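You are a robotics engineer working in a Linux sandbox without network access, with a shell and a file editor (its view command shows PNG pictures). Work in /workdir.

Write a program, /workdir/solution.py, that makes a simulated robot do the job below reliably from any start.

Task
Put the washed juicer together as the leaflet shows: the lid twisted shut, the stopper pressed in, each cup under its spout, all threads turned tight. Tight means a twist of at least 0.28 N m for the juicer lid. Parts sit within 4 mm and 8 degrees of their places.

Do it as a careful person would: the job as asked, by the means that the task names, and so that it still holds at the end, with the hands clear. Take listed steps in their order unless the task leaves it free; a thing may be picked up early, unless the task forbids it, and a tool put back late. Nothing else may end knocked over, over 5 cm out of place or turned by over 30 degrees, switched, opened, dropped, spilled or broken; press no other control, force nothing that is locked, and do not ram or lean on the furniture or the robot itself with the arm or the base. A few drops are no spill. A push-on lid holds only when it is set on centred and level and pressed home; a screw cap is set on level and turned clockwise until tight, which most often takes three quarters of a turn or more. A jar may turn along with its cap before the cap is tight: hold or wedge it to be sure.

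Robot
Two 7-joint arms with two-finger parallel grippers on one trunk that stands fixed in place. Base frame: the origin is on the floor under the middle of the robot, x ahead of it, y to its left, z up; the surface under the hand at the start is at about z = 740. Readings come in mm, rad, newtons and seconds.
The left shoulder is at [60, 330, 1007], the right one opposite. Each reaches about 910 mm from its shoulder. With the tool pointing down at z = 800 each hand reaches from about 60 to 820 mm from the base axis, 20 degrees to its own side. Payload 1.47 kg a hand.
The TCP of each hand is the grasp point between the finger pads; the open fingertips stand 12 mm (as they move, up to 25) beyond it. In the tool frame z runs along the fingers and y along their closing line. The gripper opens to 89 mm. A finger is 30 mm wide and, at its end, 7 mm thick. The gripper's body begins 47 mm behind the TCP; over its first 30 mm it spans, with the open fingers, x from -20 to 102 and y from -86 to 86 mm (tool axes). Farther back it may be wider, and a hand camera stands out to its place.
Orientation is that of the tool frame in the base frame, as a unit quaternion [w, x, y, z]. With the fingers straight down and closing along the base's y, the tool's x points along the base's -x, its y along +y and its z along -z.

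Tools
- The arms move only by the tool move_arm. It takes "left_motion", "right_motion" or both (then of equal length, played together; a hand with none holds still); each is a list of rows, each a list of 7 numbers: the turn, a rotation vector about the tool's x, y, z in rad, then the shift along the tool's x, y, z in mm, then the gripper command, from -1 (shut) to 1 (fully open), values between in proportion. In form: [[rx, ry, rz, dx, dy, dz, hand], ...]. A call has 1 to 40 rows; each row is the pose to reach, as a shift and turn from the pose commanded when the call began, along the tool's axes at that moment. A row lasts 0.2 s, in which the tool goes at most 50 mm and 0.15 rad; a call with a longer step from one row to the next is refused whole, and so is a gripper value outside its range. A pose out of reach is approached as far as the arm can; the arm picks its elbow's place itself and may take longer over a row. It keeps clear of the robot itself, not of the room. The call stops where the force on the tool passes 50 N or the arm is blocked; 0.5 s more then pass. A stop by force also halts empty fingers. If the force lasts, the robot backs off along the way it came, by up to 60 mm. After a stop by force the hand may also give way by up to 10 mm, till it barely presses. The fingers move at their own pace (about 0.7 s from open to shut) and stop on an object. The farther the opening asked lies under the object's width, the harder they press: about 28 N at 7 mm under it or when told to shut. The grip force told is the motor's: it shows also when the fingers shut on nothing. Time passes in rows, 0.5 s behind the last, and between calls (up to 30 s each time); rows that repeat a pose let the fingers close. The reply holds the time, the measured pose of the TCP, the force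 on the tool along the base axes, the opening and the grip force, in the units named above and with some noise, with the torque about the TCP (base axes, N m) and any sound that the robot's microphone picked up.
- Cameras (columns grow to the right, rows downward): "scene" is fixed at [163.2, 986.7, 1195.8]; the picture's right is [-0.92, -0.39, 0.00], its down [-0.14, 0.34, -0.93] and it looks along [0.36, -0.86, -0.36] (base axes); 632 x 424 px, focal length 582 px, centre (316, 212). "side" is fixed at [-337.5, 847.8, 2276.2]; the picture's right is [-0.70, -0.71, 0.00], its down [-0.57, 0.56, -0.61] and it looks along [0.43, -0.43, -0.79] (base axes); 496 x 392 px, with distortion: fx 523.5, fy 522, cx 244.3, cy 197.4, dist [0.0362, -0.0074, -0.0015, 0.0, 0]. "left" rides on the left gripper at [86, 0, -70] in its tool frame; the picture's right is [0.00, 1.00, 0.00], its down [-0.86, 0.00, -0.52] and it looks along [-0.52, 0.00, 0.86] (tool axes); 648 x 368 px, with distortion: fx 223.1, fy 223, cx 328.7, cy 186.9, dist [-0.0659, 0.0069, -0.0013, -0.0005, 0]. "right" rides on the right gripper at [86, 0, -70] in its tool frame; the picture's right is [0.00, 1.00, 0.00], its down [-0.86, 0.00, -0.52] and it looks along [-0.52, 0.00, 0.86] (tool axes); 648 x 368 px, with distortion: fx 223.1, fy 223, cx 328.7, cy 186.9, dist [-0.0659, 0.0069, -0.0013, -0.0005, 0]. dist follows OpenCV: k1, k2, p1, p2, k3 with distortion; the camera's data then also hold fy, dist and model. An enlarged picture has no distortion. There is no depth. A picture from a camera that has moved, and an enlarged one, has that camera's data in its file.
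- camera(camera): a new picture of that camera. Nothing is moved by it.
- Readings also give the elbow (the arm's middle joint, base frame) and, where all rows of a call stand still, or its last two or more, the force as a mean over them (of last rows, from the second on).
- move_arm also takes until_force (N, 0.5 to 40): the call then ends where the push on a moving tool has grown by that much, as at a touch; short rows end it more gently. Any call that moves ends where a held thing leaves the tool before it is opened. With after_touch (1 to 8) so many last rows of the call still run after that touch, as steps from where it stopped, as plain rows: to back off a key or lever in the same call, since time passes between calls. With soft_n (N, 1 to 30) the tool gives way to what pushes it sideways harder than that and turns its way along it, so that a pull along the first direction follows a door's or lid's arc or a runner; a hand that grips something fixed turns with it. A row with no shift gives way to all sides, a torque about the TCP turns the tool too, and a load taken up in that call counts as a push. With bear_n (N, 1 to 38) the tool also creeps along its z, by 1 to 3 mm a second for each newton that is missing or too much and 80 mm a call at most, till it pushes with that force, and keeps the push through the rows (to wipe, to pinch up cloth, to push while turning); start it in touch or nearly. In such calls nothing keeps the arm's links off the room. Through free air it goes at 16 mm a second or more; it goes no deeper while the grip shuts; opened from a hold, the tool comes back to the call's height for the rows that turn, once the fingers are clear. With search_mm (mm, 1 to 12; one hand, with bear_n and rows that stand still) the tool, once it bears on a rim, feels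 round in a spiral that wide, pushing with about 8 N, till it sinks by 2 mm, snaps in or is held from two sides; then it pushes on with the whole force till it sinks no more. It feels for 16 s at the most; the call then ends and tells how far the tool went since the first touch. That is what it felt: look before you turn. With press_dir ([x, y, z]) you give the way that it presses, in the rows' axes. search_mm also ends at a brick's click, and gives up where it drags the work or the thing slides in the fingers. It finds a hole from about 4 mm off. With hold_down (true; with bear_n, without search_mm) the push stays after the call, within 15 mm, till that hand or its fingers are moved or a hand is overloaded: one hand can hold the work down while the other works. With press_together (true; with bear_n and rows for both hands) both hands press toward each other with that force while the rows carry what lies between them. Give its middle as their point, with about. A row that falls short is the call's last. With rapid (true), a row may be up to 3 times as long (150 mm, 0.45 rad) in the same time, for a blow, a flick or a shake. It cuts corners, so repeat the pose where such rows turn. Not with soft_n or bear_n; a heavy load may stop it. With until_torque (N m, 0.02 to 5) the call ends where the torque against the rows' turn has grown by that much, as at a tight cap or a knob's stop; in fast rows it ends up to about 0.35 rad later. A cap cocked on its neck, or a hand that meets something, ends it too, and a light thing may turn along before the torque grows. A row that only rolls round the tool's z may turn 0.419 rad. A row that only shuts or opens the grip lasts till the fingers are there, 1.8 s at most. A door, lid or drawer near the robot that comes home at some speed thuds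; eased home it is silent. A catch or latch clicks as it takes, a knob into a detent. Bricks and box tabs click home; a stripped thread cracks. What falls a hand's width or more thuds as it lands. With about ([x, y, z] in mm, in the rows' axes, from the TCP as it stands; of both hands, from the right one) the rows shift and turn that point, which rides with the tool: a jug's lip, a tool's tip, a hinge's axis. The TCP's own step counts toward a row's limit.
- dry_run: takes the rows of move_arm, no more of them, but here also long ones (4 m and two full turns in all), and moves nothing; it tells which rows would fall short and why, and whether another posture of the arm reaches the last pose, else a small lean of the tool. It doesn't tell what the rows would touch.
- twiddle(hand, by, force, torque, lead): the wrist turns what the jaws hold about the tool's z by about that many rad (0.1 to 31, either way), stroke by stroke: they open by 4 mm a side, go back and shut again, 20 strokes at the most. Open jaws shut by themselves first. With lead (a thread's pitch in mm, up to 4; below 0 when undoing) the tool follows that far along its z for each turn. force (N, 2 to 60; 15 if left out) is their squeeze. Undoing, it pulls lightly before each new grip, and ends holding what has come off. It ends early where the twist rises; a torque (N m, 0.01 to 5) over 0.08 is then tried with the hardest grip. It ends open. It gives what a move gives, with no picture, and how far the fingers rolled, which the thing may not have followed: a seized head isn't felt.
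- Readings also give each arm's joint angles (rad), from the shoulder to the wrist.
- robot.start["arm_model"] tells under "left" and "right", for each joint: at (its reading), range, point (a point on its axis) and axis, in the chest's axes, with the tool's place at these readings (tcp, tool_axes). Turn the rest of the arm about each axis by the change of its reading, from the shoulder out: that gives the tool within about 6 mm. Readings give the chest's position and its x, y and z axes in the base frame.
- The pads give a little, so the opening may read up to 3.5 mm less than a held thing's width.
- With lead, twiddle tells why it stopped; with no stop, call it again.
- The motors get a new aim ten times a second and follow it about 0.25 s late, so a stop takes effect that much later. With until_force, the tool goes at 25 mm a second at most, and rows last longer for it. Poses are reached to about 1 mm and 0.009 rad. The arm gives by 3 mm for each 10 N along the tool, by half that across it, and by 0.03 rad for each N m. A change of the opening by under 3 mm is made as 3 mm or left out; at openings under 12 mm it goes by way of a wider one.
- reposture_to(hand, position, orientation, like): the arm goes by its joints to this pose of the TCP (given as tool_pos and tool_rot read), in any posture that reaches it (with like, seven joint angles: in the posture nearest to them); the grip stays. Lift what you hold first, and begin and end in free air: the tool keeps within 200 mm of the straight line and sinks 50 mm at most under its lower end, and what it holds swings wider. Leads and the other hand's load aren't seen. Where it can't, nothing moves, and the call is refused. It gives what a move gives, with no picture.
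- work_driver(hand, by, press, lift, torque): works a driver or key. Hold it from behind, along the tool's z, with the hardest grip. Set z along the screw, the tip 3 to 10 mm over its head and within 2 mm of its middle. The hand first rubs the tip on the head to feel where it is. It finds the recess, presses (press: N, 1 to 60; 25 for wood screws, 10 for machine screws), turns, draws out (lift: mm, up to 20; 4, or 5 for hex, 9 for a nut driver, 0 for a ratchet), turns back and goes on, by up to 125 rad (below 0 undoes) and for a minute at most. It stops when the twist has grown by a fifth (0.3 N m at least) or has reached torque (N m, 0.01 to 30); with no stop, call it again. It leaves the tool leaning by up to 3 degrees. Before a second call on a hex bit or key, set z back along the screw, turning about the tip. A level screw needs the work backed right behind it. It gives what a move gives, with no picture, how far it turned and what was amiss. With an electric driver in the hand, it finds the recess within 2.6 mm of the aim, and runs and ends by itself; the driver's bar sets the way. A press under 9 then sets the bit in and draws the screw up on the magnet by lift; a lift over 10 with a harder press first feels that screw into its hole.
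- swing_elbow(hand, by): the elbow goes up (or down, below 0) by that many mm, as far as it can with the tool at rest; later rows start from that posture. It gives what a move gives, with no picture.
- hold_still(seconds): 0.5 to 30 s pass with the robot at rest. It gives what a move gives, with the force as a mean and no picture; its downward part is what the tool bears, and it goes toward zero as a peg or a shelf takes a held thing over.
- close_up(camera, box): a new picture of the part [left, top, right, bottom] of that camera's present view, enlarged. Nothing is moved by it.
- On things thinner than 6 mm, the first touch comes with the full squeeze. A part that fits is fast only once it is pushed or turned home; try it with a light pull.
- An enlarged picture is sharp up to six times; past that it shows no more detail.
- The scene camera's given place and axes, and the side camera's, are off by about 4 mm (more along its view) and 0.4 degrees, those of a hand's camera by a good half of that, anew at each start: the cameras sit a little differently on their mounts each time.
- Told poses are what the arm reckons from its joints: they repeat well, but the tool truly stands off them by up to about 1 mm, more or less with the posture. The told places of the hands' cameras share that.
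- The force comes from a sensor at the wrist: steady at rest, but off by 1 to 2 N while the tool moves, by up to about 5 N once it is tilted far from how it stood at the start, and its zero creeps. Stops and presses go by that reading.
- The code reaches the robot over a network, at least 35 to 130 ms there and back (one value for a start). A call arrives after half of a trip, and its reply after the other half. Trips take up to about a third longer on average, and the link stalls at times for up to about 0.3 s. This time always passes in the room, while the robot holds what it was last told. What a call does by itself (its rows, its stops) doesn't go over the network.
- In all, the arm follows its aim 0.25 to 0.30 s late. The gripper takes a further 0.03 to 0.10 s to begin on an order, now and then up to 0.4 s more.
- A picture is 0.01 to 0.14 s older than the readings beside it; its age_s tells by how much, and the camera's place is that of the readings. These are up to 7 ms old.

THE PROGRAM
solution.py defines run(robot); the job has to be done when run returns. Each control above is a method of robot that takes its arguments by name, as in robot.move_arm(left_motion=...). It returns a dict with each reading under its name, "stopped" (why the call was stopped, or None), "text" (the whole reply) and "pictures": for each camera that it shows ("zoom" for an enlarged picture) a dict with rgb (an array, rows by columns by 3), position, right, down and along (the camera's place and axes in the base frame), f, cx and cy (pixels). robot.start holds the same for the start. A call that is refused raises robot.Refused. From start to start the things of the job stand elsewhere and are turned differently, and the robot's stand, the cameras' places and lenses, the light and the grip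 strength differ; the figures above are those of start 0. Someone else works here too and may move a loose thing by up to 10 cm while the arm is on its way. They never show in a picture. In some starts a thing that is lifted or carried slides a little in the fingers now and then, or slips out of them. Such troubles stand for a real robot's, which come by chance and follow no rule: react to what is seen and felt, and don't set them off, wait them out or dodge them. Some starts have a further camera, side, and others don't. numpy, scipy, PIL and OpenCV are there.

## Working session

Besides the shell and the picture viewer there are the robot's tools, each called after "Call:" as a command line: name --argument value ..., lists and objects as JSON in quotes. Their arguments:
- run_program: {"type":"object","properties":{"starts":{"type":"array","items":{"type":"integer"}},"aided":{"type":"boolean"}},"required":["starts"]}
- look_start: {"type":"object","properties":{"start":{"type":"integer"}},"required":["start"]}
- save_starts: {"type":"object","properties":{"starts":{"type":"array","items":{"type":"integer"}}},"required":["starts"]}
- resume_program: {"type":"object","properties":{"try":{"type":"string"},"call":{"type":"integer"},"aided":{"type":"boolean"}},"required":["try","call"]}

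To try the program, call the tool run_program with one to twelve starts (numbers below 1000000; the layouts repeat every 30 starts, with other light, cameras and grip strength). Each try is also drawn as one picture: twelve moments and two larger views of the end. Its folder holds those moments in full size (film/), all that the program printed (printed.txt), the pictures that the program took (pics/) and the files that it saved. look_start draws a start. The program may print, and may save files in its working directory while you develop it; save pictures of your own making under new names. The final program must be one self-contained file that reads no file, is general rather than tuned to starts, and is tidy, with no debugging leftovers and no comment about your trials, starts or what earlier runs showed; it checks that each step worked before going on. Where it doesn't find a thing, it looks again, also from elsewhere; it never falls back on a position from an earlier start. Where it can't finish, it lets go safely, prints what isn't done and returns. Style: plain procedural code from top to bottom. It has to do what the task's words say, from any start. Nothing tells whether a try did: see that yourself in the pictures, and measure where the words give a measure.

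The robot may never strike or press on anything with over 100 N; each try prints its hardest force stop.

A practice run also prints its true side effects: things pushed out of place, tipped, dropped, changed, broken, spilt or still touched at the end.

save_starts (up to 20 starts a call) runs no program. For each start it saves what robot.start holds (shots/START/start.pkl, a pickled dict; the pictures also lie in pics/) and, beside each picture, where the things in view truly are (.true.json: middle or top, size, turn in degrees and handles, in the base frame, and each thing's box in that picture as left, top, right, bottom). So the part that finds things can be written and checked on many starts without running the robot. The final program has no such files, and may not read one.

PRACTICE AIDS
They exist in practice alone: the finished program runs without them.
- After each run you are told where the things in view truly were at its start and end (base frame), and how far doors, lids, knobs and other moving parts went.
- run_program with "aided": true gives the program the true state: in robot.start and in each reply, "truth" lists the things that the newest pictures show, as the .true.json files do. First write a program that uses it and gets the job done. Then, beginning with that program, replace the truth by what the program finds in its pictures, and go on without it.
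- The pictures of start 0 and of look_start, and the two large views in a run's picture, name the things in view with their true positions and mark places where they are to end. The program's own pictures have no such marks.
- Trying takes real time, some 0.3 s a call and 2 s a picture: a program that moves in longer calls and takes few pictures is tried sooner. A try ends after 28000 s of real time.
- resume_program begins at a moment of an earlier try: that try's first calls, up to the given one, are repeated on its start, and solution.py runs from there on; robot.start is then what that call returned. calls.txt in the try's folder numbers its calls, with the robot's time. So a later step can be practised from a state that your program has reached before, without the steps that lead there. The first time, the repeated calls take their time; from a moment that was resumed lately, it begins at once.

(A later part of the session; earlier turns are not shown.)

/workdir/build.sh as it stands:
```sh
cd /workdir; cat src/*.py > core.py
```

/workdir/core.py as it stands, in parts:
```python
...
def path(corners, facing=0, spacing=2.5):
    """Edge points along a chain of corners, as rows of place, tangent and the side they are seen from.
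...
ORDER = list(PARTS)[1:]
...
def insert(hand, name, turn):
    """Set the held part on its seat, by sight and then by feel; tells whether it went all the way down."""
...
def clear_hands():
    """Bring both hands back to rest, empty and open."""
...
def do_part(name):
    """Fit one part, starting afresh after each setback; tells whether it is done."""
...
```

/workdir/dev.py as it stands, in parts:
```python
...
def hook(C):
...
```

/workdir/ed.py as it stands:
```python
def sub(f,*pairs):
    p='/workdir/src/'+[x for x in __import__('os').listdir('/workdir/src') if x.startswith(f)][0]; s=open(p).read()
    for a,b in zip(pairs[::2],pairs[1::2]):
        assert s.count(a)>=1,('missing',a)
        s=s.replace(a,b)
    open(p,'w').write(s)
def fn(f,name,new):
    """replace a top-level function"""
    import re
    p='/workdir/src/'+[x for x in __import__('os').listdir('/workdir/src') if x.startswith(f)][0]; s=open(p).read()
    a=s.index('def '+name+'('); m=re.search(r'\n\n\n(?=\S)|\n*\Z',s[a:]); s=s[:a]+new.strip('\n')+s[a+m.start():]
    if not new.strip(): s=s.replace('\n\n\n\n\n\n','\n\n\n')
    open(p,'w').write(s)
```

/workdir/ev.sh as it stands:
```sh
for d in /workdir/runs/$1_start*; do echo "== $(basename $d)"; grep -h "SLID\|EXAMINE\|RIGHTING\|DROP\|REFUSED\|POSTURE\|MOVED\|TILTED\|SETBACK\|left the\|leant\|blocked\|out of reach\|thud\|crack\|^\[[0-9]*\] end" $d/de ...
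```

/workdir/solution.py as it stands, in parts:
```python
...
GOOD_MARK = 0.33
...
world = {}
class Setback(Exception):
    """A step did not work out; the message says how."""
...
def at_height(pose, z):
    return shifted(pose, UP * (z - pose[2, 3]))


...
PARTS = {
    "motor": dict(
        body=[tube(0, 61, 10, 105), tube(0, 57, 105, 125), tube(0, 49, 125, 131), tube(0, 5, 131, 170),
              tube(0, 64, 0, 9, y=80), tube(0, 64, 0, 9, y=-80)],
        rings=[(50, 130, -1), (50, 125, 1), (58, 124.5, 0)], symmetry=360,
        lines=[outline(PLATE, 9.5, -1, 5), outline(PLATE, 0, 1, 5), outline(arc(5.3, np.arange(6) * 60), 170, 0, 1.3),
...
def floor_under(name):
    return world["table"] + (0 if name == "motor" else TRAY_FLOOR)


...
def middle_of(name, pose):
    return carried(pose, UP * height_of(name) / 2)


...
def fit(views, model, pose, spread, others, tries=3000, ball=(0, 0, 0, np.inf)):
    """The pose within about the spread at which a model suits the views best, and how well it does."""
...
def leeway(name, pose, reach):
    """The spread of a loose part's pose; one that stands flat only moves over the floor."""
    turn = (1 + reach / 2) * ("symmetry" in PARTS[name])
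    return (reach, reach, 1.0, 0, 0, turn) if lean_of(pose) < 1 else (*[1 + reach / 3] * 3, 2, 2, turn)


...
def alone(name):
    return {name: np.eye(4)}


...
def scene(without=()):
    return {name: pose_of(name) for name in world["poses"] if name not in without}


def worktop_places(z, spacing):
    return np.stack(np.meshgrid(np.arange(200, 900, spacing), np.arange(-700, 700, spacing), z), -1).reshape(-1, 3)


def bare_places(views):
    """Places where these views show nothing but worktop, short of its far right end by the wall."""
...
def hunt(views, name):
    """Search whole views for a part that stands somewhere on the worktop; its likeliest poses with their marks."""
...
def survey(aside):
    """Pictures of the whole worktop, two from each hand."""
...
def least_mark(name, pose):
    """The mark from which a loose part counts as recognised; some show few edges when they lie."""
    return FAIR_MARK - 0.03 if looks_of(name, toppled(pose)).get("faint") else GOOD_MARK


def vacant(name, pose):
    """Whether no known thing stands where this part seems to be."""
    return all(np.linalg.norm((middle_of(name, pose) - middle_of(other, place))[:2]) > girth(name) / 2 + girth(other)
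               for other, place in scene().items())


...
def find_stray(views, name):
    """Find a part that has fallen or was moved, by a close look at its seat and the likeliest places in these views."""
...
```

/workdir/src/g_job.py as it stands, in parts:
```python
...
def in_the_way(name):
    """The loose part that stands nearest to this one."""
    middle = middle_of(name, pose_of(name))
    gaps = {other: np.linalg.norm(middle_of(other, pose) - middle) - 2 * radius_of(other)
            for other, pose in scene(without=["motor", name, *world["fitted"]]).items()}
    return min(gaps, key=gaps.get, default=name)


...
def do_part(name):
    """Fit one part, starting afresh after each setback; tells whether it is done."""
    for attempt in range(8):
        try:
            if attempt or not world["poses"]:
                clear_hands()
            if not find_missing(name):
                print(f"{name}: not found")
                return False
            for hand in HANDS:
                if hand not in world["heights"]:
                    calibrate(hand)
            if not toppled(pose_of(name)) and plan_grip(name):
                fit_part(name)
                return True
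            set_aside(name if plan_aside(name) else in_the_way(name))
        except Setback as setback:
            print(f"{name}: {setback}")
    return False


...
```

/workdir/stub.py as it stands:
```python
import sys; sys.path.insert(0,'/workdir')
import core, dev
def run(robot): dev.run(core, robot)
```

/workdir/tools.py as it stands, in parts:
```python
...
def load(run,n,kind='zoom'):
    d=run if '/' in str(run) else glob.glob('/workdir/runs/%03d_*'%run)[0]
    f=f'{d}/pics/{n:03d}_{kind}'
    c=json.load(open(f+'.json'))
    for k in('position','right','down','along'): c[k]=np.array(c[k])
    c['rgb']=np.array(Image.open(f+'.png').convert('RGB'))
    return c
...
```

```bash
cd /workdir; cp -r src src_v4; python - <<'E'
from ed import *
fn('d','lose','''
def forget(name):
    world["last seen"][name] = middle_of(name, world["poses"].pop(name))


def lose(name, how="is not where it was"):
    forget(name)
    raise Setback(f"the {name} {how}")
''')
fn('f','find_missing','''
def forget_moved(views, name):
    """Forget the places of this part's loose neighbours where the views do not show them any more."""
    for other, pose in neighbours(name).items():
        spread, others = leeway(other, pose, 3), scene(without=[other])
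        if max(fit([view], alone(other), pose, spread, others, 500)[1] for view in views) < least_mark(other, pose):
            forget(other)


def find_missing(name, in_doubt):
    """Look all over the worktop for the things whose place is not known; tells whether the motor and this part are.

    In doubt, the places of the other loose parts are checked first.
    """
    for aside in (0, -90, 60):
        if len(world["poses"]) == len(PARTS) and not in_doubt:
            break
        views = survey(aside)
        if in_doubt:
            forget_moved(views, name)
        missing, in_doubt = [each for each in PARTS if each not in world["poses"]], False
        world["bare"] = np.vstack([world["bare"], bare_places(views)])
        standing = [each for each in missing if each == "motor" or each not in world["last seen"]]
        found = [(mark, each, pose) for each in standing for pose, mark in hunt(views, each)]
        for mark, each, pose in sorted(found, key=lambda entry: -entry[0]):
            if mark > GOOD_MARK + 0.05 and each not in world["poses"] and vacant(each, pose):
                world["poses"][each] = at_height(pose, floor_under(each))
        for each in missing if "motor" in world["poses"] else ():
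            if each not in world["poses"] and (each == name or each in world["last seen"]):
                find_stray(views, each)
    return {"motor", name} <= set(world["poses"])
''')
sub('e','''def worktop_places(''','''def neighbours(name):
    """The loose parts other than this one."""
    return scene(without=["motor", name, *world["fitted"]])


def worktop_places(''')
sub('g','''in scene(without=["motor", name, *world["fitted"]]).items()}''','''in neighbours(name).items()}''',
 'if not find_missing(name):','if not find_missing(name, in_doubt=attempt > 0):')
E
sh build.sh; cp stub.py solution.py; grep -n "in_the_way" -A8 src/g_job.py | head -12
```

```text
284:def in_the_way(name):
285-    """The loose part that stands nearest to this one."""
286-    middle = middle_of(name, pose_of(name))
287-    gaps = {other: np.linalg.norm(middle_of(other, pose) - middle) - 2 * radius_of(other)
288-            for other, pose in neighbours(name).items()}
289-    return min(gaps, key=gaps.get, default=name)
290-
291-
292-def clear_hands():
--
318:            set_aside(name if plan_aside(name) else in_the_way(name))
319-        except Setback as setback:
```

Call:
run_program --starts '[211]' --aided true

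```text
start 211: the program ran to its end; ended at 922 s after 685 calls; force stops 0; side effects: none; picture: runs/045_start211/film.png
truly, at the start (base frame, mm): juicer motor middle [652.0, 20.0, 825.0], turned -93.0 degrees; black pulp cup middle [488.0, 233.0, 794.0], turned -90.0 degrees; white juice cup middle [486.0, -400.0, 794.0], turned -90.0 degrees; juicing bowl middle [700.0, 325.0, 777.0], turned -90.0 degrees; orange shaft seal middle [606.0, -205.0, 748.0], turned -90.0 degrees; white wiper cage middle [708.0, -232.0, 776.0], turned -90.0 degrees; juicer strainer middle [711.0, -380.0, 782.0], turned -90.0 degrees; brown auger middle [586.0, 255.0, 784.0], turned -90.0 degrees; black hopper middle [505.0, -230.0, 765.0], turned -90.0 degrees; red pusher middle [590.0, -400.0, 790.0], turned -90.0 degrees; orange pulp gate middle [563.0, -327.0, 762.0], turned -90.0 degrees; juicer lid middle [518.0, 388.0, 798.0], turned -90.0 degrees; orange juice stopper middle [596.0, -270.0, 757.0], turned -90.0 degrees; green tray middle [608.0, -305.0, 748.0], turned -90.0 degrees; tea towel middle [200.0, -675.0, 999.0], its own corners [[415.0, -669.0, 847.0], [-3.0, -663.0, 833.0], [-12.0, -682.0, 852.0], [395.0, -691.0, 835.0]], 6% lying open
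truly, at the end (base frame, mm): juicer motor middle [652.0, 21.0, 825.0], turned -93.0 degrees; black pulp cup middle [657.0, 124.0, 800.0], turned -138.0 degrees; white juice cup middle [646.0, -83.0, 800.0], turned -17.0 degrees; juicing bowl middle [653.0, 20.0, 898.0], turned -95.0 degrees; orange shaft seal middle [652.0, 20.0, 881.0], turned -81.0 degrees; white wiper cage middle [652.0, 20.0, 909.0], turned -95.0 degrees; juicer strainer middle [652.0, 21.0, 915.0], turned -20.0 degrees; brown auger middle [652.0, 21.0, 927.0], turned -92.0 degrees; black hopper middle [653.0, 21.0, 1034.0], turned -48.0 degrees; red pusher middle [653.0, 21.0, 1024.0], turned 11.0 degrees; orange pulp gate middle [661.0, 119.0, 907.0], turned -94.0 degrees; juicer lid middle [653.0, 20.0, 975.0], turned 96.0 degrees; orange juice stopper middle [645.0, -78.0, 905.0], turned -65.0 degrees; tea towel middle [200.0, -675.0, 999.0], its own corners [[415.0, -669.0, 847.0], [-3.0, -663.0, 833.0], [-12.0, -682.0, 852.0], [395.0, -691.0, 835.0]], 6% lying open
The juicer is put together.
```

```bash
cd /workdir; sh ev.sh 045; grep -n "=====\|plan " runs/045_start211/dev.txt | head -50
```

```text
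== 045_start211
[685] end table 739.9400744159205 elbow {'left': (343.9, 354), 'right': (342.1, 83)}
5:[84] plan left heading -15 tilt 0 turn 315
6:[84] ===== black cup t=104 wall 100
7:[84] plan left heading -15 tilt 0 turn 315
9:[88] plan left heading -15 tilt 0 turn 315
40:[118] plan right heading -15 tilt 0 turn 75
41:[118] ===== white cup t=148 wall 147
42:[118] plan right heading -15 tilt 0 turn 75
44:[126] plan right heading -15 tilt 0 turn 75
75:[158] plan left heading 0 tilt 0 turn 0
76:[158] ===== bowl t=197 wall 203
77:[158] plan left heading 0 tilt 0 turn 0
80:[167] plan left heading 1 tilt 0 turn 0
112:[211] plan right heading 0 tilt 5 turn 30
113:[211] ===== seal t=286 wall 320
114:[211] plan right heading 0 tilt 5 turn 30
116:[220] plan right heading 15 tilt 5 turn 15
138:[261] plan right heading 0 tilt 5 turn 30
139:[261] ===== stopper t=343 wall 403
140:[261] plan right heading 0 tilt 5 turn 30
142:[265] plan right heading 0 tilt 5 turn 30
166:[317] plan left heading -89 tilt 40 turn 0
167:[317] ===== gate t=412 wall 511
168:[317] plan left heading -89 tilt 40 turn 0
170:[328] plan left heading -89 tilt 40 turn 0
193:[381] plan right heading -30 tilt 5 turn 0
194:[381] ===== cage t=496 wall 642
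195:[381] plan right heading -30 tilt 5 turn 0
198:[390] plan right heading -30 tilt 0 turn 0
220:[425] plan right heading 0 tilt 5 turn 75
221:[425] ===== strainer t=553 wall 707
222:[425] plan right heading 0 tilt 5 turn 75
224:[430] plan right heading 0 tilt 5 turn 75
247:[465] plan left heading 28 tilt 10 turn 0
248:[465] ===== auger t=604 wall 773
249:[465] plan left heading 28 tilt 10 turn 0
262:[473] plan left heading -32 tilt 10 turn 0
288:[515] plan left heading -30 tilt 10 turn 0
289:[515] ===== lid t=679 wall 886
290:[515] plan left heading -30 tilt 10 turn 0
292:[520] plan left heading -30 tilt 10 turn 0
348:[595] plan right heading 15 tilt 45 turn 45
349:[595] ===== hopper t=802 wall 1097
350:[595] plan right heading 15 tilt 45 turn 45
352:[603] plan right heading 15 tilt 45 turn 45
375:[639] plan right heading -60 tilt 25 turn 105
376:[639] ===== pusher t=855 wall 1158
377:[639] plan right heading -60 tilt 25 turn 105
379:[644] plan right heading -60 tilt 25 turn 105
```

```bash
cd /workdir; grep -H "MOVED" runs/*/dev.txt | sed 's/runs\///; s/\/dev.txt//' | awk '{print}' | cut -c1-200 | sort -t_ -k2,2 -s | head -80
```

```text
029_start0:[1477] MOVED white cup [  6. -10.   5.] to [ 362. -232.  748.] tilt 48 last seen at call 1476 during hopper reposture<follow_by_joints<travel
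029_start0:[1478] MOVED white cup [-24. -29. -25.] to [ 338. -261.  723.] tilt 90 last seen at call 1477 during hopper follow<travel<take
029_start0:[1479] MOVED white cup [-5. -2.  0.] to [ 333. -263.  723.] tilt 90 last seen at call 1478 during hopper take<take<fit_part
029_start0:[1825] MOVED stopper [5. 0. 0.] to [500.  14. 901.] tilt 180 last seen at call 1824 during pusher bear<insert<fit_part
028_start0:[2606] MOVED strainer [ 2. -4.  0.] to [506. 108. 877.] tilt 0 last seen at call 2605 during hopper reposture<follow_by_joints<travel
024_start0:[328] MOVED auger [-5. -2.  0.] to [428.  422.  726.5] tilt 85 last seen at call 327 during bowl set_grip<do_part<run
029_start0:[623] MOVED white cup [ 4.  0. -1.] to [ 355. -221.  743.] tilt 58 last seen at call 622 during gate take<fit_part<fit_part
020_start10:[584] MOVED gate [-5.  1.  0.] to [642. 199. 889.] tilt 0 last seen at call 583 during hopper bear<insert<fit_part
020_start10:[584] MOVED stopper [5. 0. 0.] to [636.   2. 892.] tilt 0 last seen at call 583 during hopper bear<insert<fit_part
020_start10:[63] MOVED black cup [10.  4.  0.] to [497. 319. 744.] tilt 1 last seen at call 62 during black cup follow<travel<sight
020_start10:[64] MOVED black cup [18.  7.  0.] to [515. 326. 744.] tilt 0 last seen at call 63 during black cup sight<take<fit_part
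032_start11:[202] MOVED seal [-16.  -3.   0.] to [ 590. -108.  744.] tilt 0 last seen at call 201 during seal follow<travel<take
032_start11:[204] MOVED seal [-13.  -2.   0.] to [ 576. -110.  744.] tilt 0 last seen at call 203 during seal follow<travel<rest
032_start11:[729] MOVED gate [-4.  1.  2.] to [648. 200. 891.] tilt 1 last seen at call 728 during hopper bear<insert<fit_part
024_start12:[160] MOVED black cup [-14.  -3.   1.] to [374. 180. 745.] tilt 1 last seen at call 159 during auger set_grip<do_part<run
024_start12:[293] MOVED cage [ 9. -1.  0.] to [ 561.  -229.   752.5] tilt 2 last seen at call 292 during seal follow<travel<sight
024_start12:[363] MOVED auger [-27.  40.  -3.] to [407.  204.  726.5] tilt 85 last seen at call 362 during black cup follow<move<do_part
028_start13:[1086] MOVED gate [ 0.  1. 31.] to [ 463. -254.  791.] tilt 48 last seen at call 1085 during hopper follow<move<take
028_start13:[1087] MOVED gate [-1. -1. 54.] to [ 462. -255.  845.] tilt 37 last seen at call 1086 during hopper follow<move<take
028_start13:[1088] MOVED gate [  34.  -44. -113.] to [ 496. -299.  732.] tilt 90 last seen at call 1087 during hopper set_grip<take<fit_part
031_start13:[209] MOVED seal [-17.   3.   0.] to [ 539. -202.  744.] tilt 0 last seen at call 208 during seal reposture<follow_by_joints<travel
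031_start13:[210] MOVED seal [-38.   5.   0.] to [ 501. -197.  744.] tilt 0 last seen at call 209 during seal follow<travel<take
031_start13:[259] MOVED hopper [-2.  1. 31.] to [ 453. -228.  775.] tilt 2 last seen at call 258 during seal follow<move<take
031_start13:[260] MOVED hopper [1. 0. 5.] to [ 454. -228.  780.] tilt 2 last seen at call 259 during seal follow<travel<set_aside
031_start13:[261] MOVED hopper [-15. 130.   1.] to [439. -98. 781.] tilt 2 last seen at call 260 during seal reposture<follow_by_joints<travel
031_start13:[262] MOVED hopper [-1.  1. -6.] to [438. -97. 775.] tilt 2 last seen at call 261 during seal follow<travel<set_aside
031_start13:[265] MOVED hopper [  0.   0. -36.] to [440. -98. 740.] tilt 0 last seen at call 264 during seal feel_way<put_back<set_aside
028_start13:[870] MOVED black cup [-14.   7.   6.] to [470. 269. 750.] tilt 17 last seen at call 869 during auger follow<move<take
028_start13:[871] MOVED black cup [11. -4. -5.] to [481. 265. 745.] tilt 3 last seen at call 870 during auger set_grip<take<fit_part
028_start13:[899] MOVED black cup [-12.  -6.   4.] to [469. 259. 749.] tilt 15 last seen at call 898 during auger reposture<follow_by_joints<travel
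028_start13:[900] MOVED black cup [-13.  -5.   2.] to [456. 254. 751.] tilt 29 last seen at call 899 during auger reposture<follow_by_joints<travel
028_start13:[902] MOVED black cup [23. 14. -7.] to [479. 268. 744.] tilt 0 last seen at call 901 during auger reposture<follow_by_joints<travel
020_start14:[588] MOVED gate [-5. -1.  0.] to [543. 164. 889.] tilt 0 last seen at call 587 during hopper bear<insert<fit_part
020_start15:[613] MOVED gate [-6.  1.  0.] to [599. 162. 889.] tilt 0 last seen at call 612 during hopper bear<insert<fit_part
020_start15:[613] MOVED stopper [6. 1. 0.] to [611. -35. 892.] tilt 0 last seen at call 612 during hopper bear<insert<fit_part
024_start16:[185] MOVED pusher [-33.  13.   0.] to [ 524. -237.  719.] tilt 85 last seen at call 184 during strainer set_grip<do_part<run
024_start16:[186] MOVED pusher [-18.   5.   0.] to [ 506. -232.  719.] tilt 85 last seen at call 185 during strainer do_part<run<run
024_start16:[243] MOVED pusher [ 8. -1.  0.] to [ 514. -233.  719.] tilt 85 last seen at call 242 during gate set_grip<do_part<run
024_start16:[244] MOVED pusher [17. -5.  0.] to [ 531. -238.  719.] tilt 85 last seen at call 243 during gate do_part<run<run
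024_start16:[379] MOVED auger [-2. -5.  0.] to [409.  371.  726.5] tilt 85 last seen at call 378 during black cup follow<move<do_part
024_start16:[380] MOVED auger [10. 18.  0.] to [419.  389.  726.5] tilt 85 last seen at call 379 during black cup set_grip<do_part<run
029_start17:[1017] MOVED cage [ 0. -1. 36.] to [528. -42. 776.] tilt 0 last seen at call 1016 during gate follow<move<take
029_start17:[1021] MOVED cage [  0.   1. -36.] to [530. -40. 740.] tilt 0 last seen at call 1020 during gate feel_way<put_back<set_aside
029_start17:[1042] MOVED cage [ 0.  0. 37.] to [529. -42. 777.] tilt 0 last seen at call 1041 during gate follow<move<take
029_start17:[1046] MOVED cage [  0.   0. -36.] to [530. -40. 740.] tilt 0 last seen at call 1045 during gate feel_way<put_back<set_aside
029_start17:[2008] MOVED auger [ 3.  5. -4.] to [644.   43.  898.5] tilt 34 last seen at call 2007 during lid bear<insert<fit_part
029_start17:[2102] MOVED auger [ 4. -1.  0.] to [652.   40.  898.5] tilt 34 last seen at call 2101 during lid bear<insert<fit_part
029_start17:[2130] MOVED auger [-11.   5.   1.] to [641.   45.  899.5] tilt 34 last seen at call 2129 during lid bear<screw_down<fit_part
029_start17:[2138] MOVED auger [-6. 10. -1.] to [635.   55.  898.5] tilt 33 last seen at call 2137 during lid bear<screw_down<fit_part
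029_start17:[2150] MOVED auger [ 0. 13.  0.] to [635.   69.  899.5] tilt 34 last seen at call 2149 during lid bear<screw_down<fit_part
029_start17:[2160] MOVED auger [ 9. 11.  0.] to [644.   80.  899.5] tilt 33 last seen at call 2159 during lid bear<screw_down<fit_part
029_start17:[2176] MOVED auger [13.  3.  0.] to [658.   84.  899.5] tilt 33 last seen at call 2175 during lid bear<screw_down<fit_part
029_start17:[2186] MOVED auger [10. -3. -1.] to [668.   81.  898.5] tilt 34 last seen at call 2185 during lid bear<screw_down<fit_part
029_start17:[2194] MOVED auger [ 3. -3.  0.] to [671.   78.  898.5] tilt 34 last seen at call 2193 during lid bear<screw_down<fit_part
029_start17:[2206] MOVED auger [  8. -12.  -1.] to [679.   66.  898.5] tilt 34 last seen at call 2205 during lid bear<screw_down<fit_part
029_start17:[2216] MOVED auger [ -1. -13.   0.] to [678.   53.  898.5] tilt 35 last seen at call 2215 during lid bear<screw_down<fit_part
029_start17:[2230] MOVED auger [-9. -9. -1.] to [669.   43.  898.5] tilt 34 last seen at call 2229 during lid bear<screw_down<fit_part
029_start17:[2240] MOVED auger [-13.  -4.   0.] to [657.   39.  898.5] tilt 33 last seen at call 2239 during lid bear<screw_down<fit_part
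029_start17:[2248] MOVED auger [-8.  1.  0.] to [649.   40.  898.5] tilt 34 last seen at call 2247 during lid bear<screw_down<fit_part
029_start17:[2260] MOVED auger [-11.   7.   0.] to [639.   48.  898.5] tilt 33 last seen at call 2259 during lid bear<screw_down<fit_part
029_start17:[2270] MOVED auger [-5. 14.  0.] to [634.   62.  898.5] tilt 34 last seen at call 2269 during lid bear<screw_down<fit_part
029_start17:[2278] MOVED auger [  3. -10.  -1.] to [637.   53.  898.5] tilt 32 last seen at call 2277 during lid follow<screw_down<fit_part
029_start17:[2294] MOVED auger [ 6. -6.  0.] to [644.   43.  898.5] tilt 34 last seen at call 2293 during lid follow<screw_down<fit_part
029_start17:[2296] MOVED auger [12. -4.  0.] to [656.   39.  898.5] tilt 34 last seen at call 2295 during lid follow<screw_down<fit_part
029_start17:[2339] MOVED auger [-4.  2.  0.] to [646.   42.  898.5] tilt 34 last seen at call 2338 during lid bear<screw_down<fit_part
029_start17:[2363] MOVED auger [-6.  4.  1.] to [640.   46.  899.5] tilt 34 last seen at call 2362 during lid bear<screw_down<fit_part
029_start17:[2377] MOVED auger [-4.  8. -1.] to [636.   54.  898.5] tilt 33 last seen at call 2376 during lid bear<screw_down<fit_part
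029_start17:[2387] MOVED auger [ 0. 11.  1.] to [636.   65.  899.5] tilt 32 last seen at call 2386 during lid bear<screw_down<fit_part
029_start17:[2397] MOVED auger [ 3.  7. -1.] to [638.   72.  898.5] tilt 32 last seen at call 2396 during lid bear<screw_down<fit_part
029_start17:[2411] MOVED auger [9. 8. 0.] to [648.   81.  899.5] tilt 33 last seen at call 2410 during lid bear<screw_down<fit_part
029_start17:[2422] MOVED auger [9. 1. 0.] to [657.   82.  899.5] tilt 32 last seen at call 2421 during lid bear<screw_down<fit_part
029_start17:[2436] MOVED auger [14. -5.  0.] to [671.   78.  899.5] tilt 33 last seen at call 2435 during lid bear<screw_down<fit_part
029_start17:[2447] MOVED auger [  8. -14.  -1.] to [678.   64.  898.5] tilt 33 last seen at call 2446 during lid bear<screw_down<fit_part
029_start17:[2458] MOVED auger [ -1. -11.   1.] to [677.   53.  899.5] tilt 34 last seen at call 2457 during lid bear<screw_down<fit_part
029_start17:[2472] MOVED auger [ -8. -11.   0.] to [669.   42.  899.5] tilt 33 last seen at call 2471 during lid bear<screw_down<fit_part
029_start17:[2472] MOVED gate [-4. -1.  1.] to [624. 164. 887.] tilt 35 last seen at call 2471 during lid bear<screw_down<fit_part
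029_start17:[2482] MOVED auger [-12.  -4.  -1.] to [656.   38.  898.5] tilt 34 last seen at call 2481 during lid bear<screw_down<fit_part
029_start17:[2492] MOVED auger [13.  4.  0.] to [669.   42.  899.5] tilt 33 last seen at call 2491 during lid follow<screw_down<fit_part
029_start17:[2498] MOVED auger [7. 9. 0.] to [676.   51.  899.5] tilt 33 last seen at call 2497 during lid follow<screw_down<fit_part
029_start17:[2589] MOVED auger [-8. -9.  0.] to [669.   42.  898.5] tilt 34 last seen at call 2588 during lid bear<screw_down<fit_part
```

```bash
cd /workdir; ls runs/044_start211 runs/045_start211; for n in 353 365 369 391 395; do cat runs/044_start211/pics/${n}_zoom.json; echo; done; sed -n 314,345p runs/044_start211/calls.txt; sed -n 165,176p runs/045_start211/dev.txt | cut -c1-220
```

```text
runs/044_start211:
calls.txt
film
film.png
pics
printed.txt
solution.py

runs/045_start211:
calls.txt
dev.txt
film
film.png
log.pkl
pics
printed.txt
solution.py
{"position": [699.2, -55.1, 1065.2], "right": [0.3945, -0.9189, -0.0019], "down": [-0.8559, -0.3682, 0.3631], "along": [-0.3343, -0.1417, -0.9318], "f": 938.2, "cx": 328.7, "cy": 244.7, "age_s": 0.05}
{"position": [566.0, -328.1, 935.3], "right": [-0.7933, -0.6089, -0.0013], "down": [-0.6088, 0.793, 0.0203], "along": [-0.0114, 0.017, -0.9998], "f": 938.2, "cx": 314.0, "cy": 193.8, "age_s": 0.049}
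{"position": [564.3, -338.2, 931.7], "right": [-1.0, 0.0082, 0.0018], "down": [0.0079, 0.9878, -0.1555], "along": [-0.0031, -0.1555, -0.9878], "f": 1272.7, "cx": 310.5, "cy": -114.6, "age_s": 0.024}
{"position": [565.0, -329.3, 936.0], "right": [-0.7925, -0.6099, -0.0006], "down": [-0.6097, 0.7923, 0.0206], "along": [-0.012, 0.0167, -0.9998], "f": 938.2, "cx": 314.0, "cy": 193.8, "age_s": 0.044}
{"position": [563.9, -339.1, 932.4], "right": [-1.0, 0.0014, 0.0016], "down": [0.0012, 0.9887, -0.1502], "along": [-0.0017, -0.1502, -0.9887], "f": 1293.6, "cx": 316.1, "cy": -116.5, "age_s": 0.019}
314 406.7 s close_up
315 407.2 s close_up
316 408.9 s reposture_to
317 410.9 s reposture_to
318 412.0 s reposture_to
319 413.1 s reposture_to
320 415.1 s reposture_to
321 416.3 s reposture_to
322 417.6 s reposture_to
323 418.8 s reposture_to
324 419.9 s reposture_to
325 421.3 s reposture_to
326 421.3 s close_up
327 422.8 s move_arm
328 424.2 s reposture_to
329 425.6 s reposture_to
330 425.6 s close_up
331 426.6 s move_arm
332 427.4 s move_arm
333 428.1 s move_arm
334 430.2 s move_arm
335 431.2 s move_arm
336 432.0 s move_arm
337 434.6 s reposture_to
338 436.0 s reposture_to
339 437.2 s reposture_to
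340 438.5 s reposture_to
341 440.4 s reposture_to
342 441.5 s reposture_to
343 442.6 s move_arm
344 444.8 s move_arm
345 446.2 s reposture_to
[317] #99 check_seat stopper mark 0.82 chg [-0.3 -0.1  1.2  0.2 -0.2  0. ] err [ 0.4 -0.5  1.1] yaw 0.6 lean 0.3
[317] plan left heading -89 tilt 40 turn 0
[317] ===== gate t=412 wall 511
[317] plan left heading -89 tilt 40 turn 0
[328] #100 sight gate mark 0.79 chg [-1.  -0.7  0.3  0.   0.  -0.9] err [-0.2 -0.1  0.2] yaw 0.6 lean 0.0
[328] plan left heading -89 tilt 40 turn 0
[332] #101 take gate mark 0.63 chg [-0.1  0.2  0.5  0.   0.  -0.2] err [-0.3  0.   0.7] yaw 0.4 lean 0.0
[336] feel_way<take<fit_part left {'until_force': 6} tcp 796.0 F [ 0.3 -0.4  0.7] Tz -0.03 op 38.0 
[353] feel_way<touch<hold_bowl right {'until_force': 3} tcp 954.3 F [0.  0.1 0.8] Tz -0.01 op 0.0 stopped in row 12 (right hand): touch
[354] bear<hold_bowl<fit_part right {'bear_n': 16, 'hold_down': True} tcp 954.4 F [-3.5 -2.  15.8] Tz 0.00 op 0.0 
[356] #102 check_load gate mark 0.43 chg [-0.2 -0.2 -0.2  0.   1.   0. ] err [ 0.1 -0.   0.5] yaw 0.4 lean 1.0
[356] #103 check_load gate mark 0.29 chg [-1.2 -0.2 -0.9  0.   0.4  0. ] err [ 0.1  0.2 -3.4] yaw 0.4 lean 0.4
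```

```bash
cd /workdir; cat > solution.py <<'E'
import sys; sys.path.insert(0,'/workdir')
import core as C, dev, pickle, traceback
def run(robot):
    snap=pickle.load(open('/workdir/runs/045_start211/log.pkl','rb'))['snap'][317]
    C.world.clear(); C.world.update(snap); C.world.update(robot=robot, reading=robot.start)
    C.world['asked']['left']=38.0
    S,save=dev.hook(C)
    try:
        for name in C.ORDER[C.ORDER.index('gate'):]:
            if not C.do_part(name): break
        C.clear_hands()
    except Exception: traceback.print_exc(file=sys.stdout)
    finally: S['say']('end',list(C.world['fitted'])); save()
E
```

```text
(no output)
```

Call:
resume_program --try "044_start211" --call 329 --aided true

```text
start 211: the program ran to its end; ended at 1044 s after 456 calls; force stops 0; side effects: none; picture: runs/046_start211/film.png
truly, at the start (base frame, mm): juicer motor middle [652.0, 20.0, 825.0], turned -93.0 degrees; black pulp cup middle [488.0, 233.0, 794.0], turned -90.0 degrees; white juice cup middle [486.0, -400.0, 794.0], turned -90.0 degrees; juicing bowl middle [700.0, 325.0, 777.0], turned -90.0 degrees; orange shaft seal middle [606.0, -205.0, 748.0], turned -90.0 degrees; white wiper cage middle [708.0, -232.0, 776.0], turned -90.0 degrees; juicer strainer middle [711.0, -380.0, 782.0], turned -90.0 degrees; brown auger middle [586.0, 255.0, 784.0], turned -90.0 degrees; black hopper middle [505.0, -230.0, 765.0], turned -90.0 degrees; red pusher middle [590.0, -400.0, 790.0], turned -90.0 degrees; orange pulp gate middle [563.0, -327.0, 762.0], turned -90.0 degrees; juicer lid middle [518.0, 388.0, 798.0], turned -90.0 degrees; orange juice stopper middle [596.0, -270.0, 757.0], turned -90.0 degrees; green tray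 middle [608.0, -305.0, 748.0], turned -90.0 degrees; tea towel middle [200.0, -675.0, 999.0], its own corners [[415.0, -669.0, 847.0], [-3.0, -663.0, 833.0], [-12.0, -682.0, 852.0], [395.0, -691.0, 835.0]], 6% lying open
truly, at the end (base frame, mm): juicer motor middle [652.0, 20.0, 825.0], turned -93.0 degrees; black pulp cup middle [657.0, 124.0, 800.0], turned -138.0 degrees; white juice cup middle [647.0, -83.0, 800.0], turned -17.0 degrees; juicing bowl middle [653.0, 20.0, 898.0], turned -94.0 degrees; orange shaft seal middle [652.0, 20.0, 881.0], turned -79.0 degrees; white wiper cage middle [653.0, 20.0, 909.0], turned -95.0 degrees; juicer strainer middle [652.0, 20.0, 915.0], turned -19.0 degrees; brown auger middle [652.0, 20.0, 927.0], turned -90.0 degrees; black hopper middle [652.0, 20.0, 1034.0], turned -39.0 degrees; red pusher middle [653.0, 19.0, 1024.0], turned -4.0 degrees; orange pulp gate middle [660.0, 119.0, 907.0], turned -94.0 degrees; juicer lid middle [653.0, 20.0, 975.0], turned 96.0 degrees; orange juice stopper middle [645.0, -78.0, 905.0], turned -63.0 degrees; tea towel middle [200.0, -675.0, 999.0], its own corners [[415.0, -669.0, 847.0], [-3.0, -663.0, 833.0], [-12.0, -682.0, 852.0], [395.0, -691.0, 835.0]], 6% lying open
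gate: the fingers met something on their way down
```

```bash
cd /workdir; sh ev.sh 046 260; grep -n "forget_moved\|genexpr\|=====\|plan " runs/046_start211/dev.txt | cut -c1-170 | head -60
```

```text
== 046_start211
[11] MOVED hopper [ 1. -6.  4.] to [ 505. -304.  748.] tilt 10 last seen at call 10 during gate feel_way<take<fit_part
[12] MOVED hopper [-1.  3. -4.] to [ 504. -301.  744.] tilt 0 last seen at call 11 during gate follow<move<take
[12] SETBACK gate the fingers met something on their way down
[47] #26 EXAMINE hopper at [ 502.8 -302.3  764.2] mark 0.67 tilt 0 ('true tilt', 0, 'err', array([-1.4, -0.4, -0.3]))
[47] RIGHTING none gate
[47] RIGHTING hopper right width 4 from 15/45 to 30/45 at [ 500. -100.  740.] upright
[51] RIGHTING hopper right width 4 from 15/45 to 30/45 at [ 500. -100.  740.] upright
[53] POSTURE reposture<follow_by_joints<travel right off 0.18 []
[62] MOVED hopper [ 0.  0. 46.] to [ 504. -301.  790.] tilt 2 last seen at call 61 during gate follow<move<take
[63] MOVED hopper [ -1. 101.  -3.] to [ 503. -200.  787.] tilt 2 last seen at call 62 during gate reposture<follow_by_joints<travel
[64] MOVED hopper [ -3. 101.  -2.] to [500. -99. 785.] tilt 2 last seen at call 63 during gate reposture<follow_by_joints<travel
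[65] MOVED hopper [  0.   1. -12.] to [500. -98. 773.] tilt 2 last seen at call 64 during gate follow<travel<set_aside
[67] MOVED hopper [ 1. -1.  4.] to [501. -99. 777.] tilt 1 last seen at call 66 during gate follow<travel<put_back
[68] MOVED hopper [  0.   1. -37.] to [501. -98. 740.] tilt 0 last seen at call 67 during gate feel_way<put_back<set_aside
[456] end ['black cup', 'white cup', 'bowl', 'seal', 'stopper', 'gate', 'cage', 'strainer', 'auger', 'lid', 'hopper', 'pusher']
1:[0] plan left heading -89 tilt 40 turn 0
2:[0] ===== gate t=426 wall 0
3:[0] plan left heading -89 tilt 40 turn 0
5:[3] plan left heading -90 tilt 40 turn 0
11:[36] #2 <genexpr> hopper mark 0.00 chg [0. 0. 0. 0. 0. 0.] err [ 2.2 72.7 -0.1] yaw -8.0 lean 0.0
12:[36] #3 <genexpr> hopper mark 0.00 chg [0. 0. 0. 0. 0. 0.] err [ 2.2 72.7 -0.1] yaw -8.0 lean 0.0
13:[36] #4 <genexpr> hopper mark 0.05 chg [0.6 0.5 0.1 0.  0.  0. ] err [ 2.8 73.2  0. ] yaw -8.0 lean 0.0
14:[36] #5 <genexpr> hopper mark 0.08 chg [-4.7  1.1  0.2  0.   0.   0. ] err [-2.5 73.8  0.1] yaw -8.0 lean 0.0
15:[36] #6 <genexpr> cage mark 0.00 chg [-0.  0.  0.  0.  0.  0.] err [ 1.5  1.4 -0.1] yaw -90.5 lean 0.0
16:[36] #7 <genexpr> cage mark 0.00 chg [-0.  0.  0.  0.  0.  0.] err [ 1.5  1.4 -0.1] yaw -90.5 lean 0.0
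17:[36] #8 <genexpr> cage mark 0.00 chg [-0.  0.  0.  0.  0.  0.] err [ 1.5  1.4 -0.1] yaw -90.5 lean 0.0
18:[36] #9 <genexpr> cage mark 0.72 chg [ 1.8 -1.5 -1.6  0.   0.  -0.4] err [-0.1 -0.4 -1.7] yaw -90.9 lean 0.0
19:[36] #10 <genexpr> strainer mark 0.00 chg [0. 0. 0. 0. 0. 0.] err [ 1.6  0.1 -0.1] yaw 0.0 lean 0.0
20:[36] #11 <genexpr> strainer mark 0.00 chg [0. 0. 0. 0. 0. 0.] err [ 1.6  0.1 -0.1] yaw 0.0 lean 0.0
21:[36] #12 <genexpr> strainer mark 0.00 chg [0. 0. 0. 0. 0. 0.] err [ 1.6  0.1 -0.1] yaw 0.0 lean 0.0
22:[36] #13 <genexpr> strainer mark 0.70 chg [-1.9 -1.5 -1.2  0.   0.   0. ] err [-0.4 -1.4 -1.3] yaw 0.0 lean 0.0
23:[36] #14 <genexpr> auger mark 0.57 chg [-0.3  2.6 -0.2  0.   0.   0.2] err [-0.8  0.7 -0.2] yaw 58.3 lean 0.0
24:[36] #15 <genexpr> auger mark 0.48 chg [-1.3  2.1 -0.2  0.   0.   1. ] err [-0.9 -0.4 -0.3] yaw 59.1 lean 0.0
25:[36] #16 <genexpr> auger mark 0.00 chg [ 0.  0.  0.  0.  0. -0.] err [ 1.6 -0.4 -0.1] yaw 58.1 lean 0.0
26:[36] #17 <genexpr> auger mark 0.00 chg [ 0.  0.  0.  0.  0. -0.] err [ 1.6 -0.4 -0.1] yaw 58.1 lean 0.0
27:[36] #18 <genexpr> pusher mark 0.00 chg [0. 0. 0. 0. 0. 0.] err [ 0.9 -0.1 -0.1] yaw 0.0 lean 0.0
28:[36] #19 <genexpr> pusher mark 0.00 chg [0. 0. 0. 0. 0. 0.] err [ 0.9 -0.1 -0.1] yaw 0.0 lean 0.0
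29:[36] #20 <genexpr> pusher mark 0.64 chg [-1.8 -2.3 -0.   0.   0.   0. ] err [-0.9 -2.4 -0.1] yaw 0.0 lean 0.0
30:[36] #21 <genexpr> pusher mark 0.61 chg [-1.6 -1.2 -0.2  0.   0.   0. ] err [-0.7 -1.3 -0.3] yaw 0.0 lean 0.0
31:[36] #22 <genexpr> lid mark 0.53 chg [-1.6  1.  -0.9  0.   0.   0. ] err [-0.3  0.7 -0.9] yaw 0.0 lean 0.0
32:[36] #23 <genexpr> lid mark 0.47 chg [-0.6 -0.2  0.2  0.   0.   0. ] err [ 0.7 -0.4  0.2] yaw 0.0 lean 0.0
33:[36] #24 <genexpr> lid mark 0.00 chg [0. 0. 0. 0. 0. 0.] err [ 1.3 -0.3 -0.1] yaw 0.0 lean 0.0
34:[36] #25 <genexpr> lid mark 0.00 chg [0. 0. 0. 0. 0. 0.] err [ 1.3 -0.3 -0.1] yaw 0.0 lean 0.0
56:[93] #34 <genexpr> cage mark 0.00 chg [-0.  0.  0.  0.  0.  0.] err [ 1.5  1.4 -0.1] yaw -90.5 lean 0.0
57:[93] #35 <genexpr> cage mark 0.00 chg [-0.  0.  0.  0.  0.  0.] err [ 1.5  1.4 -0.1] yaw -90.5 lean 0.0
58:[93] #36 <genexpr> cage mark 0.00 chg [-0.  0.  0.  0.  0.  0.] err [ 1.5  1.4 -0.1] yaw -90.5 lean 0.0
59:[93] #37 <genexpr> cage mark 0.73 chg [ 3.  -1.8 -1.7  0.   0.  -0.7] err [-0.4 -1.6 -1.8] yaw -91.2 lean 0.0
60:[93] #38 <genexpr> strainer mark 0.00 chg [0. 0. 0. 0. 0. 0.] err [ 1.6  0.1 -0.1] yaw 0.0 lean 0.0
61:[93] #39 <genexpr> strainer mark 0.00 chg [0. 0. 0. 0. 0. 0.] err [ 1.6  0.1 -0.1] yaw 0.0 lean 0.0
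62:[93] #40 <genexpr> strainer mark 0.00 chg [0. 0. 0. 0. 0. 0.] err [ 1.6  0.1 -0.1] yaw 0.0 lean 0.0
63:[93] #41 <genexpr> strainer mark 0.70 chg [-2.8 -2.5 -1.2  0.   0.   0. ] err [-1.2 -2.4 -1.2] yaw 0.0 lean 0.0
64:[93] #42 <genexpr> auger mark 0.62 chg [-0.2  2.5 -0.2  0.   0.   0.4] err [-0.6  0.7 -0.2] yaw 58.5 lean 0.0
65:[93] #43 <genexpr> auger mark 0.50 chg [-0.7  1.7 -0.2  0.   0.   0.2] err [-0.2 -0.1 -0.3] yaw 58.4 lean 0.0
66:[93] #44 <genexpr> auger mark 0.00 chg [ 0.  0.  0.  0.  0. -0.] err [ 1.6 -0.4 -0.1] yaw 58.1 lean 0.0
67:[93] #45 <genexpr> auger mark 0.00 chg [ 0.  0.  0.  0.  0. -0.] err [ 1.6 -0.4 -0.1] yaw 58.1 lean 0.0
68:[93] #46 <genexpr> pusher mark 0.00 chg [0. 0. 0. 0. 0. 0.] err [ 0.9 -0.1 -0.1] yaw 0.0 lean 0.0
69:[93] #47 <genexpr> pusher mark 0.00 chg [0. 0. 0. 0. 0. 0.] err [ 0.9 -0.1 -0.1] yaw 0.0 lean 0.0
70:[93] #48 <genexpr> pusher mark 0.64 chg [-1.9 -2.3 -0.   0.   0.   0. ] err [-1.  -2.4 -0.1] yaw 0.0 lean 0.0
71:[93] #49 <genexpr> pusher mark 0.60 chg [-2.3 -2.  -0.2  0.   0.   0. ] err [-1.4 -2.2 -0.2] yaw 0.0 lean 0.0
72:[93] #50 <genexpr> lid mark 0.53 chg [-1.5  0.8 -0.8  0.   0.   0. ] err [-0.2  0.6 -0.8] yaw 0.0 lean 0.0
73:[93] #51 <genexpr> lid mark 0.47 chg [-0.9  0.7 -0.4  0.   0.   0. ] err [ 0.4  0.4 -0.5] yaw 0.0 lean 0.0
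74:[93] #52 <genexpr> lid mark 0.00 chg [0. 0. 0. 0. 0. 0.] err [ 1.3 -0.3 -0.1] yaw 0.0 lean 0.0
75:[93] #53 <genexpr> lid mark 0.00 chg [0. 0. 0. 0. 0. 0.] err [ 1.3 -0.3 -0.1] yaw 0.0 lean 0.0
76:[93] #54 <genexpr> hopper mark 0.76 chg [ 0.8  0.9 -0.1  0.   0.   0. ] err [-0.4  0.  -0.1] yaw -9.0 lean 0.0
77:[93] #55 <genexpr> hopper mark 0.73 chg [ 1.7 -0.1 -0.   0.   0.   0. ] err [ 0.7 -0.6 -0. ] yaw -9.0 lean 0.0
78:[93] #56 <genexpr> hopper mark 0.85 chg [ 0.8  1.  -0.5  0.   0.   0. ] err [-0.5  0.2 -0.5] yaw -9.0 lean 0.0
79:[93] #57 <genexpr> hopper mark 0.81 chg [ 0.9  0.9 -0.3  0.   0.   0. ] err [-0.4  0.1 -0.3] yaw -9.0 lean 0.0
80:[93] plan left heading -90 tilt 40 turn 0
81:[93] ===== gate t=550 wall 127
82:[93] plan left heading -90 tilt 40 turn 0
84:[100] plan left heading -90 tilt 40 turn 0
111:[162] plan right heading -30 tilt 5 turn 0
112:[162] ===== cage t=650 wall 293
113:[162] plan right heading -30 tilt 5 turn 0
116:[171] plan right heading -30 tilt 0 turn 0
```

```bash
cd /workdir; sh build.sh; cp core.py solution.py; cp core.py final_v5.py; python -c "import ast;ast.parse(open('solution.py').read())"; awk 'length>120' solution.py | wc -l; diff final_v4.py solution.py
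```

```text
0
665c665
< def lose(name, how="is not where it was"):
---
> def forget(name):
666a667,670
> 
> 
> def lose(name, how="is not where it was"):
>     forget(name)
1076a1081,1085
> def neighbours(name):
>     """The loose parts other than this one."""
>     return scene(without=["motor", name, *world["fitted"]])
> 
> 
1206,1207c1215,1227
< def find_missing(name):
<     """Look all over the worktop for the things whose place is not known; tells whether the motor and this part are."""
---
> def forget_moved(views, name):
>     """Forget the places of this part's loose neighbours where the views do not show them any more."""
>     for other, pose in neighbours(name).items():
>         spread, others = leeway(other, pose, 3), scene(without=[other])
>         if max(fit([view], alone(other), pose, spread, others, 500)[1] for view in views) < least_mark(other, pose):
>             forget(other)
> 
> 
> def find_missing(name, in_doubt):
>     """Look all over the worktop for the things whose place is not known; tells whether the motor and this part are.
> 
>     In doubt, the places of the other loose parts are checked first.
>     """
1209,1210c1229
<         missing = [each for each in PARTS if each not in world["poses"]]
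<         if not missing:
---
>         if len(world["poses"]) == len(PARTS) and not in_doubt:
1212a1232,1234
>         if in_doubt:
>             forget_moved(views, name)
>         missing, in_doubt = [each for each in PARTS if each not in world["poses"]], False
1620c1642
<             for other, pose in scene(without=["motor", name, *world["fitted"]]).items()}
---
>             for other, pose in neighbours(name).items()}
1641c1663
<             if not find_missing(name):
---
>             if not find_missing(name, in_doubt=attempt > 0):
```

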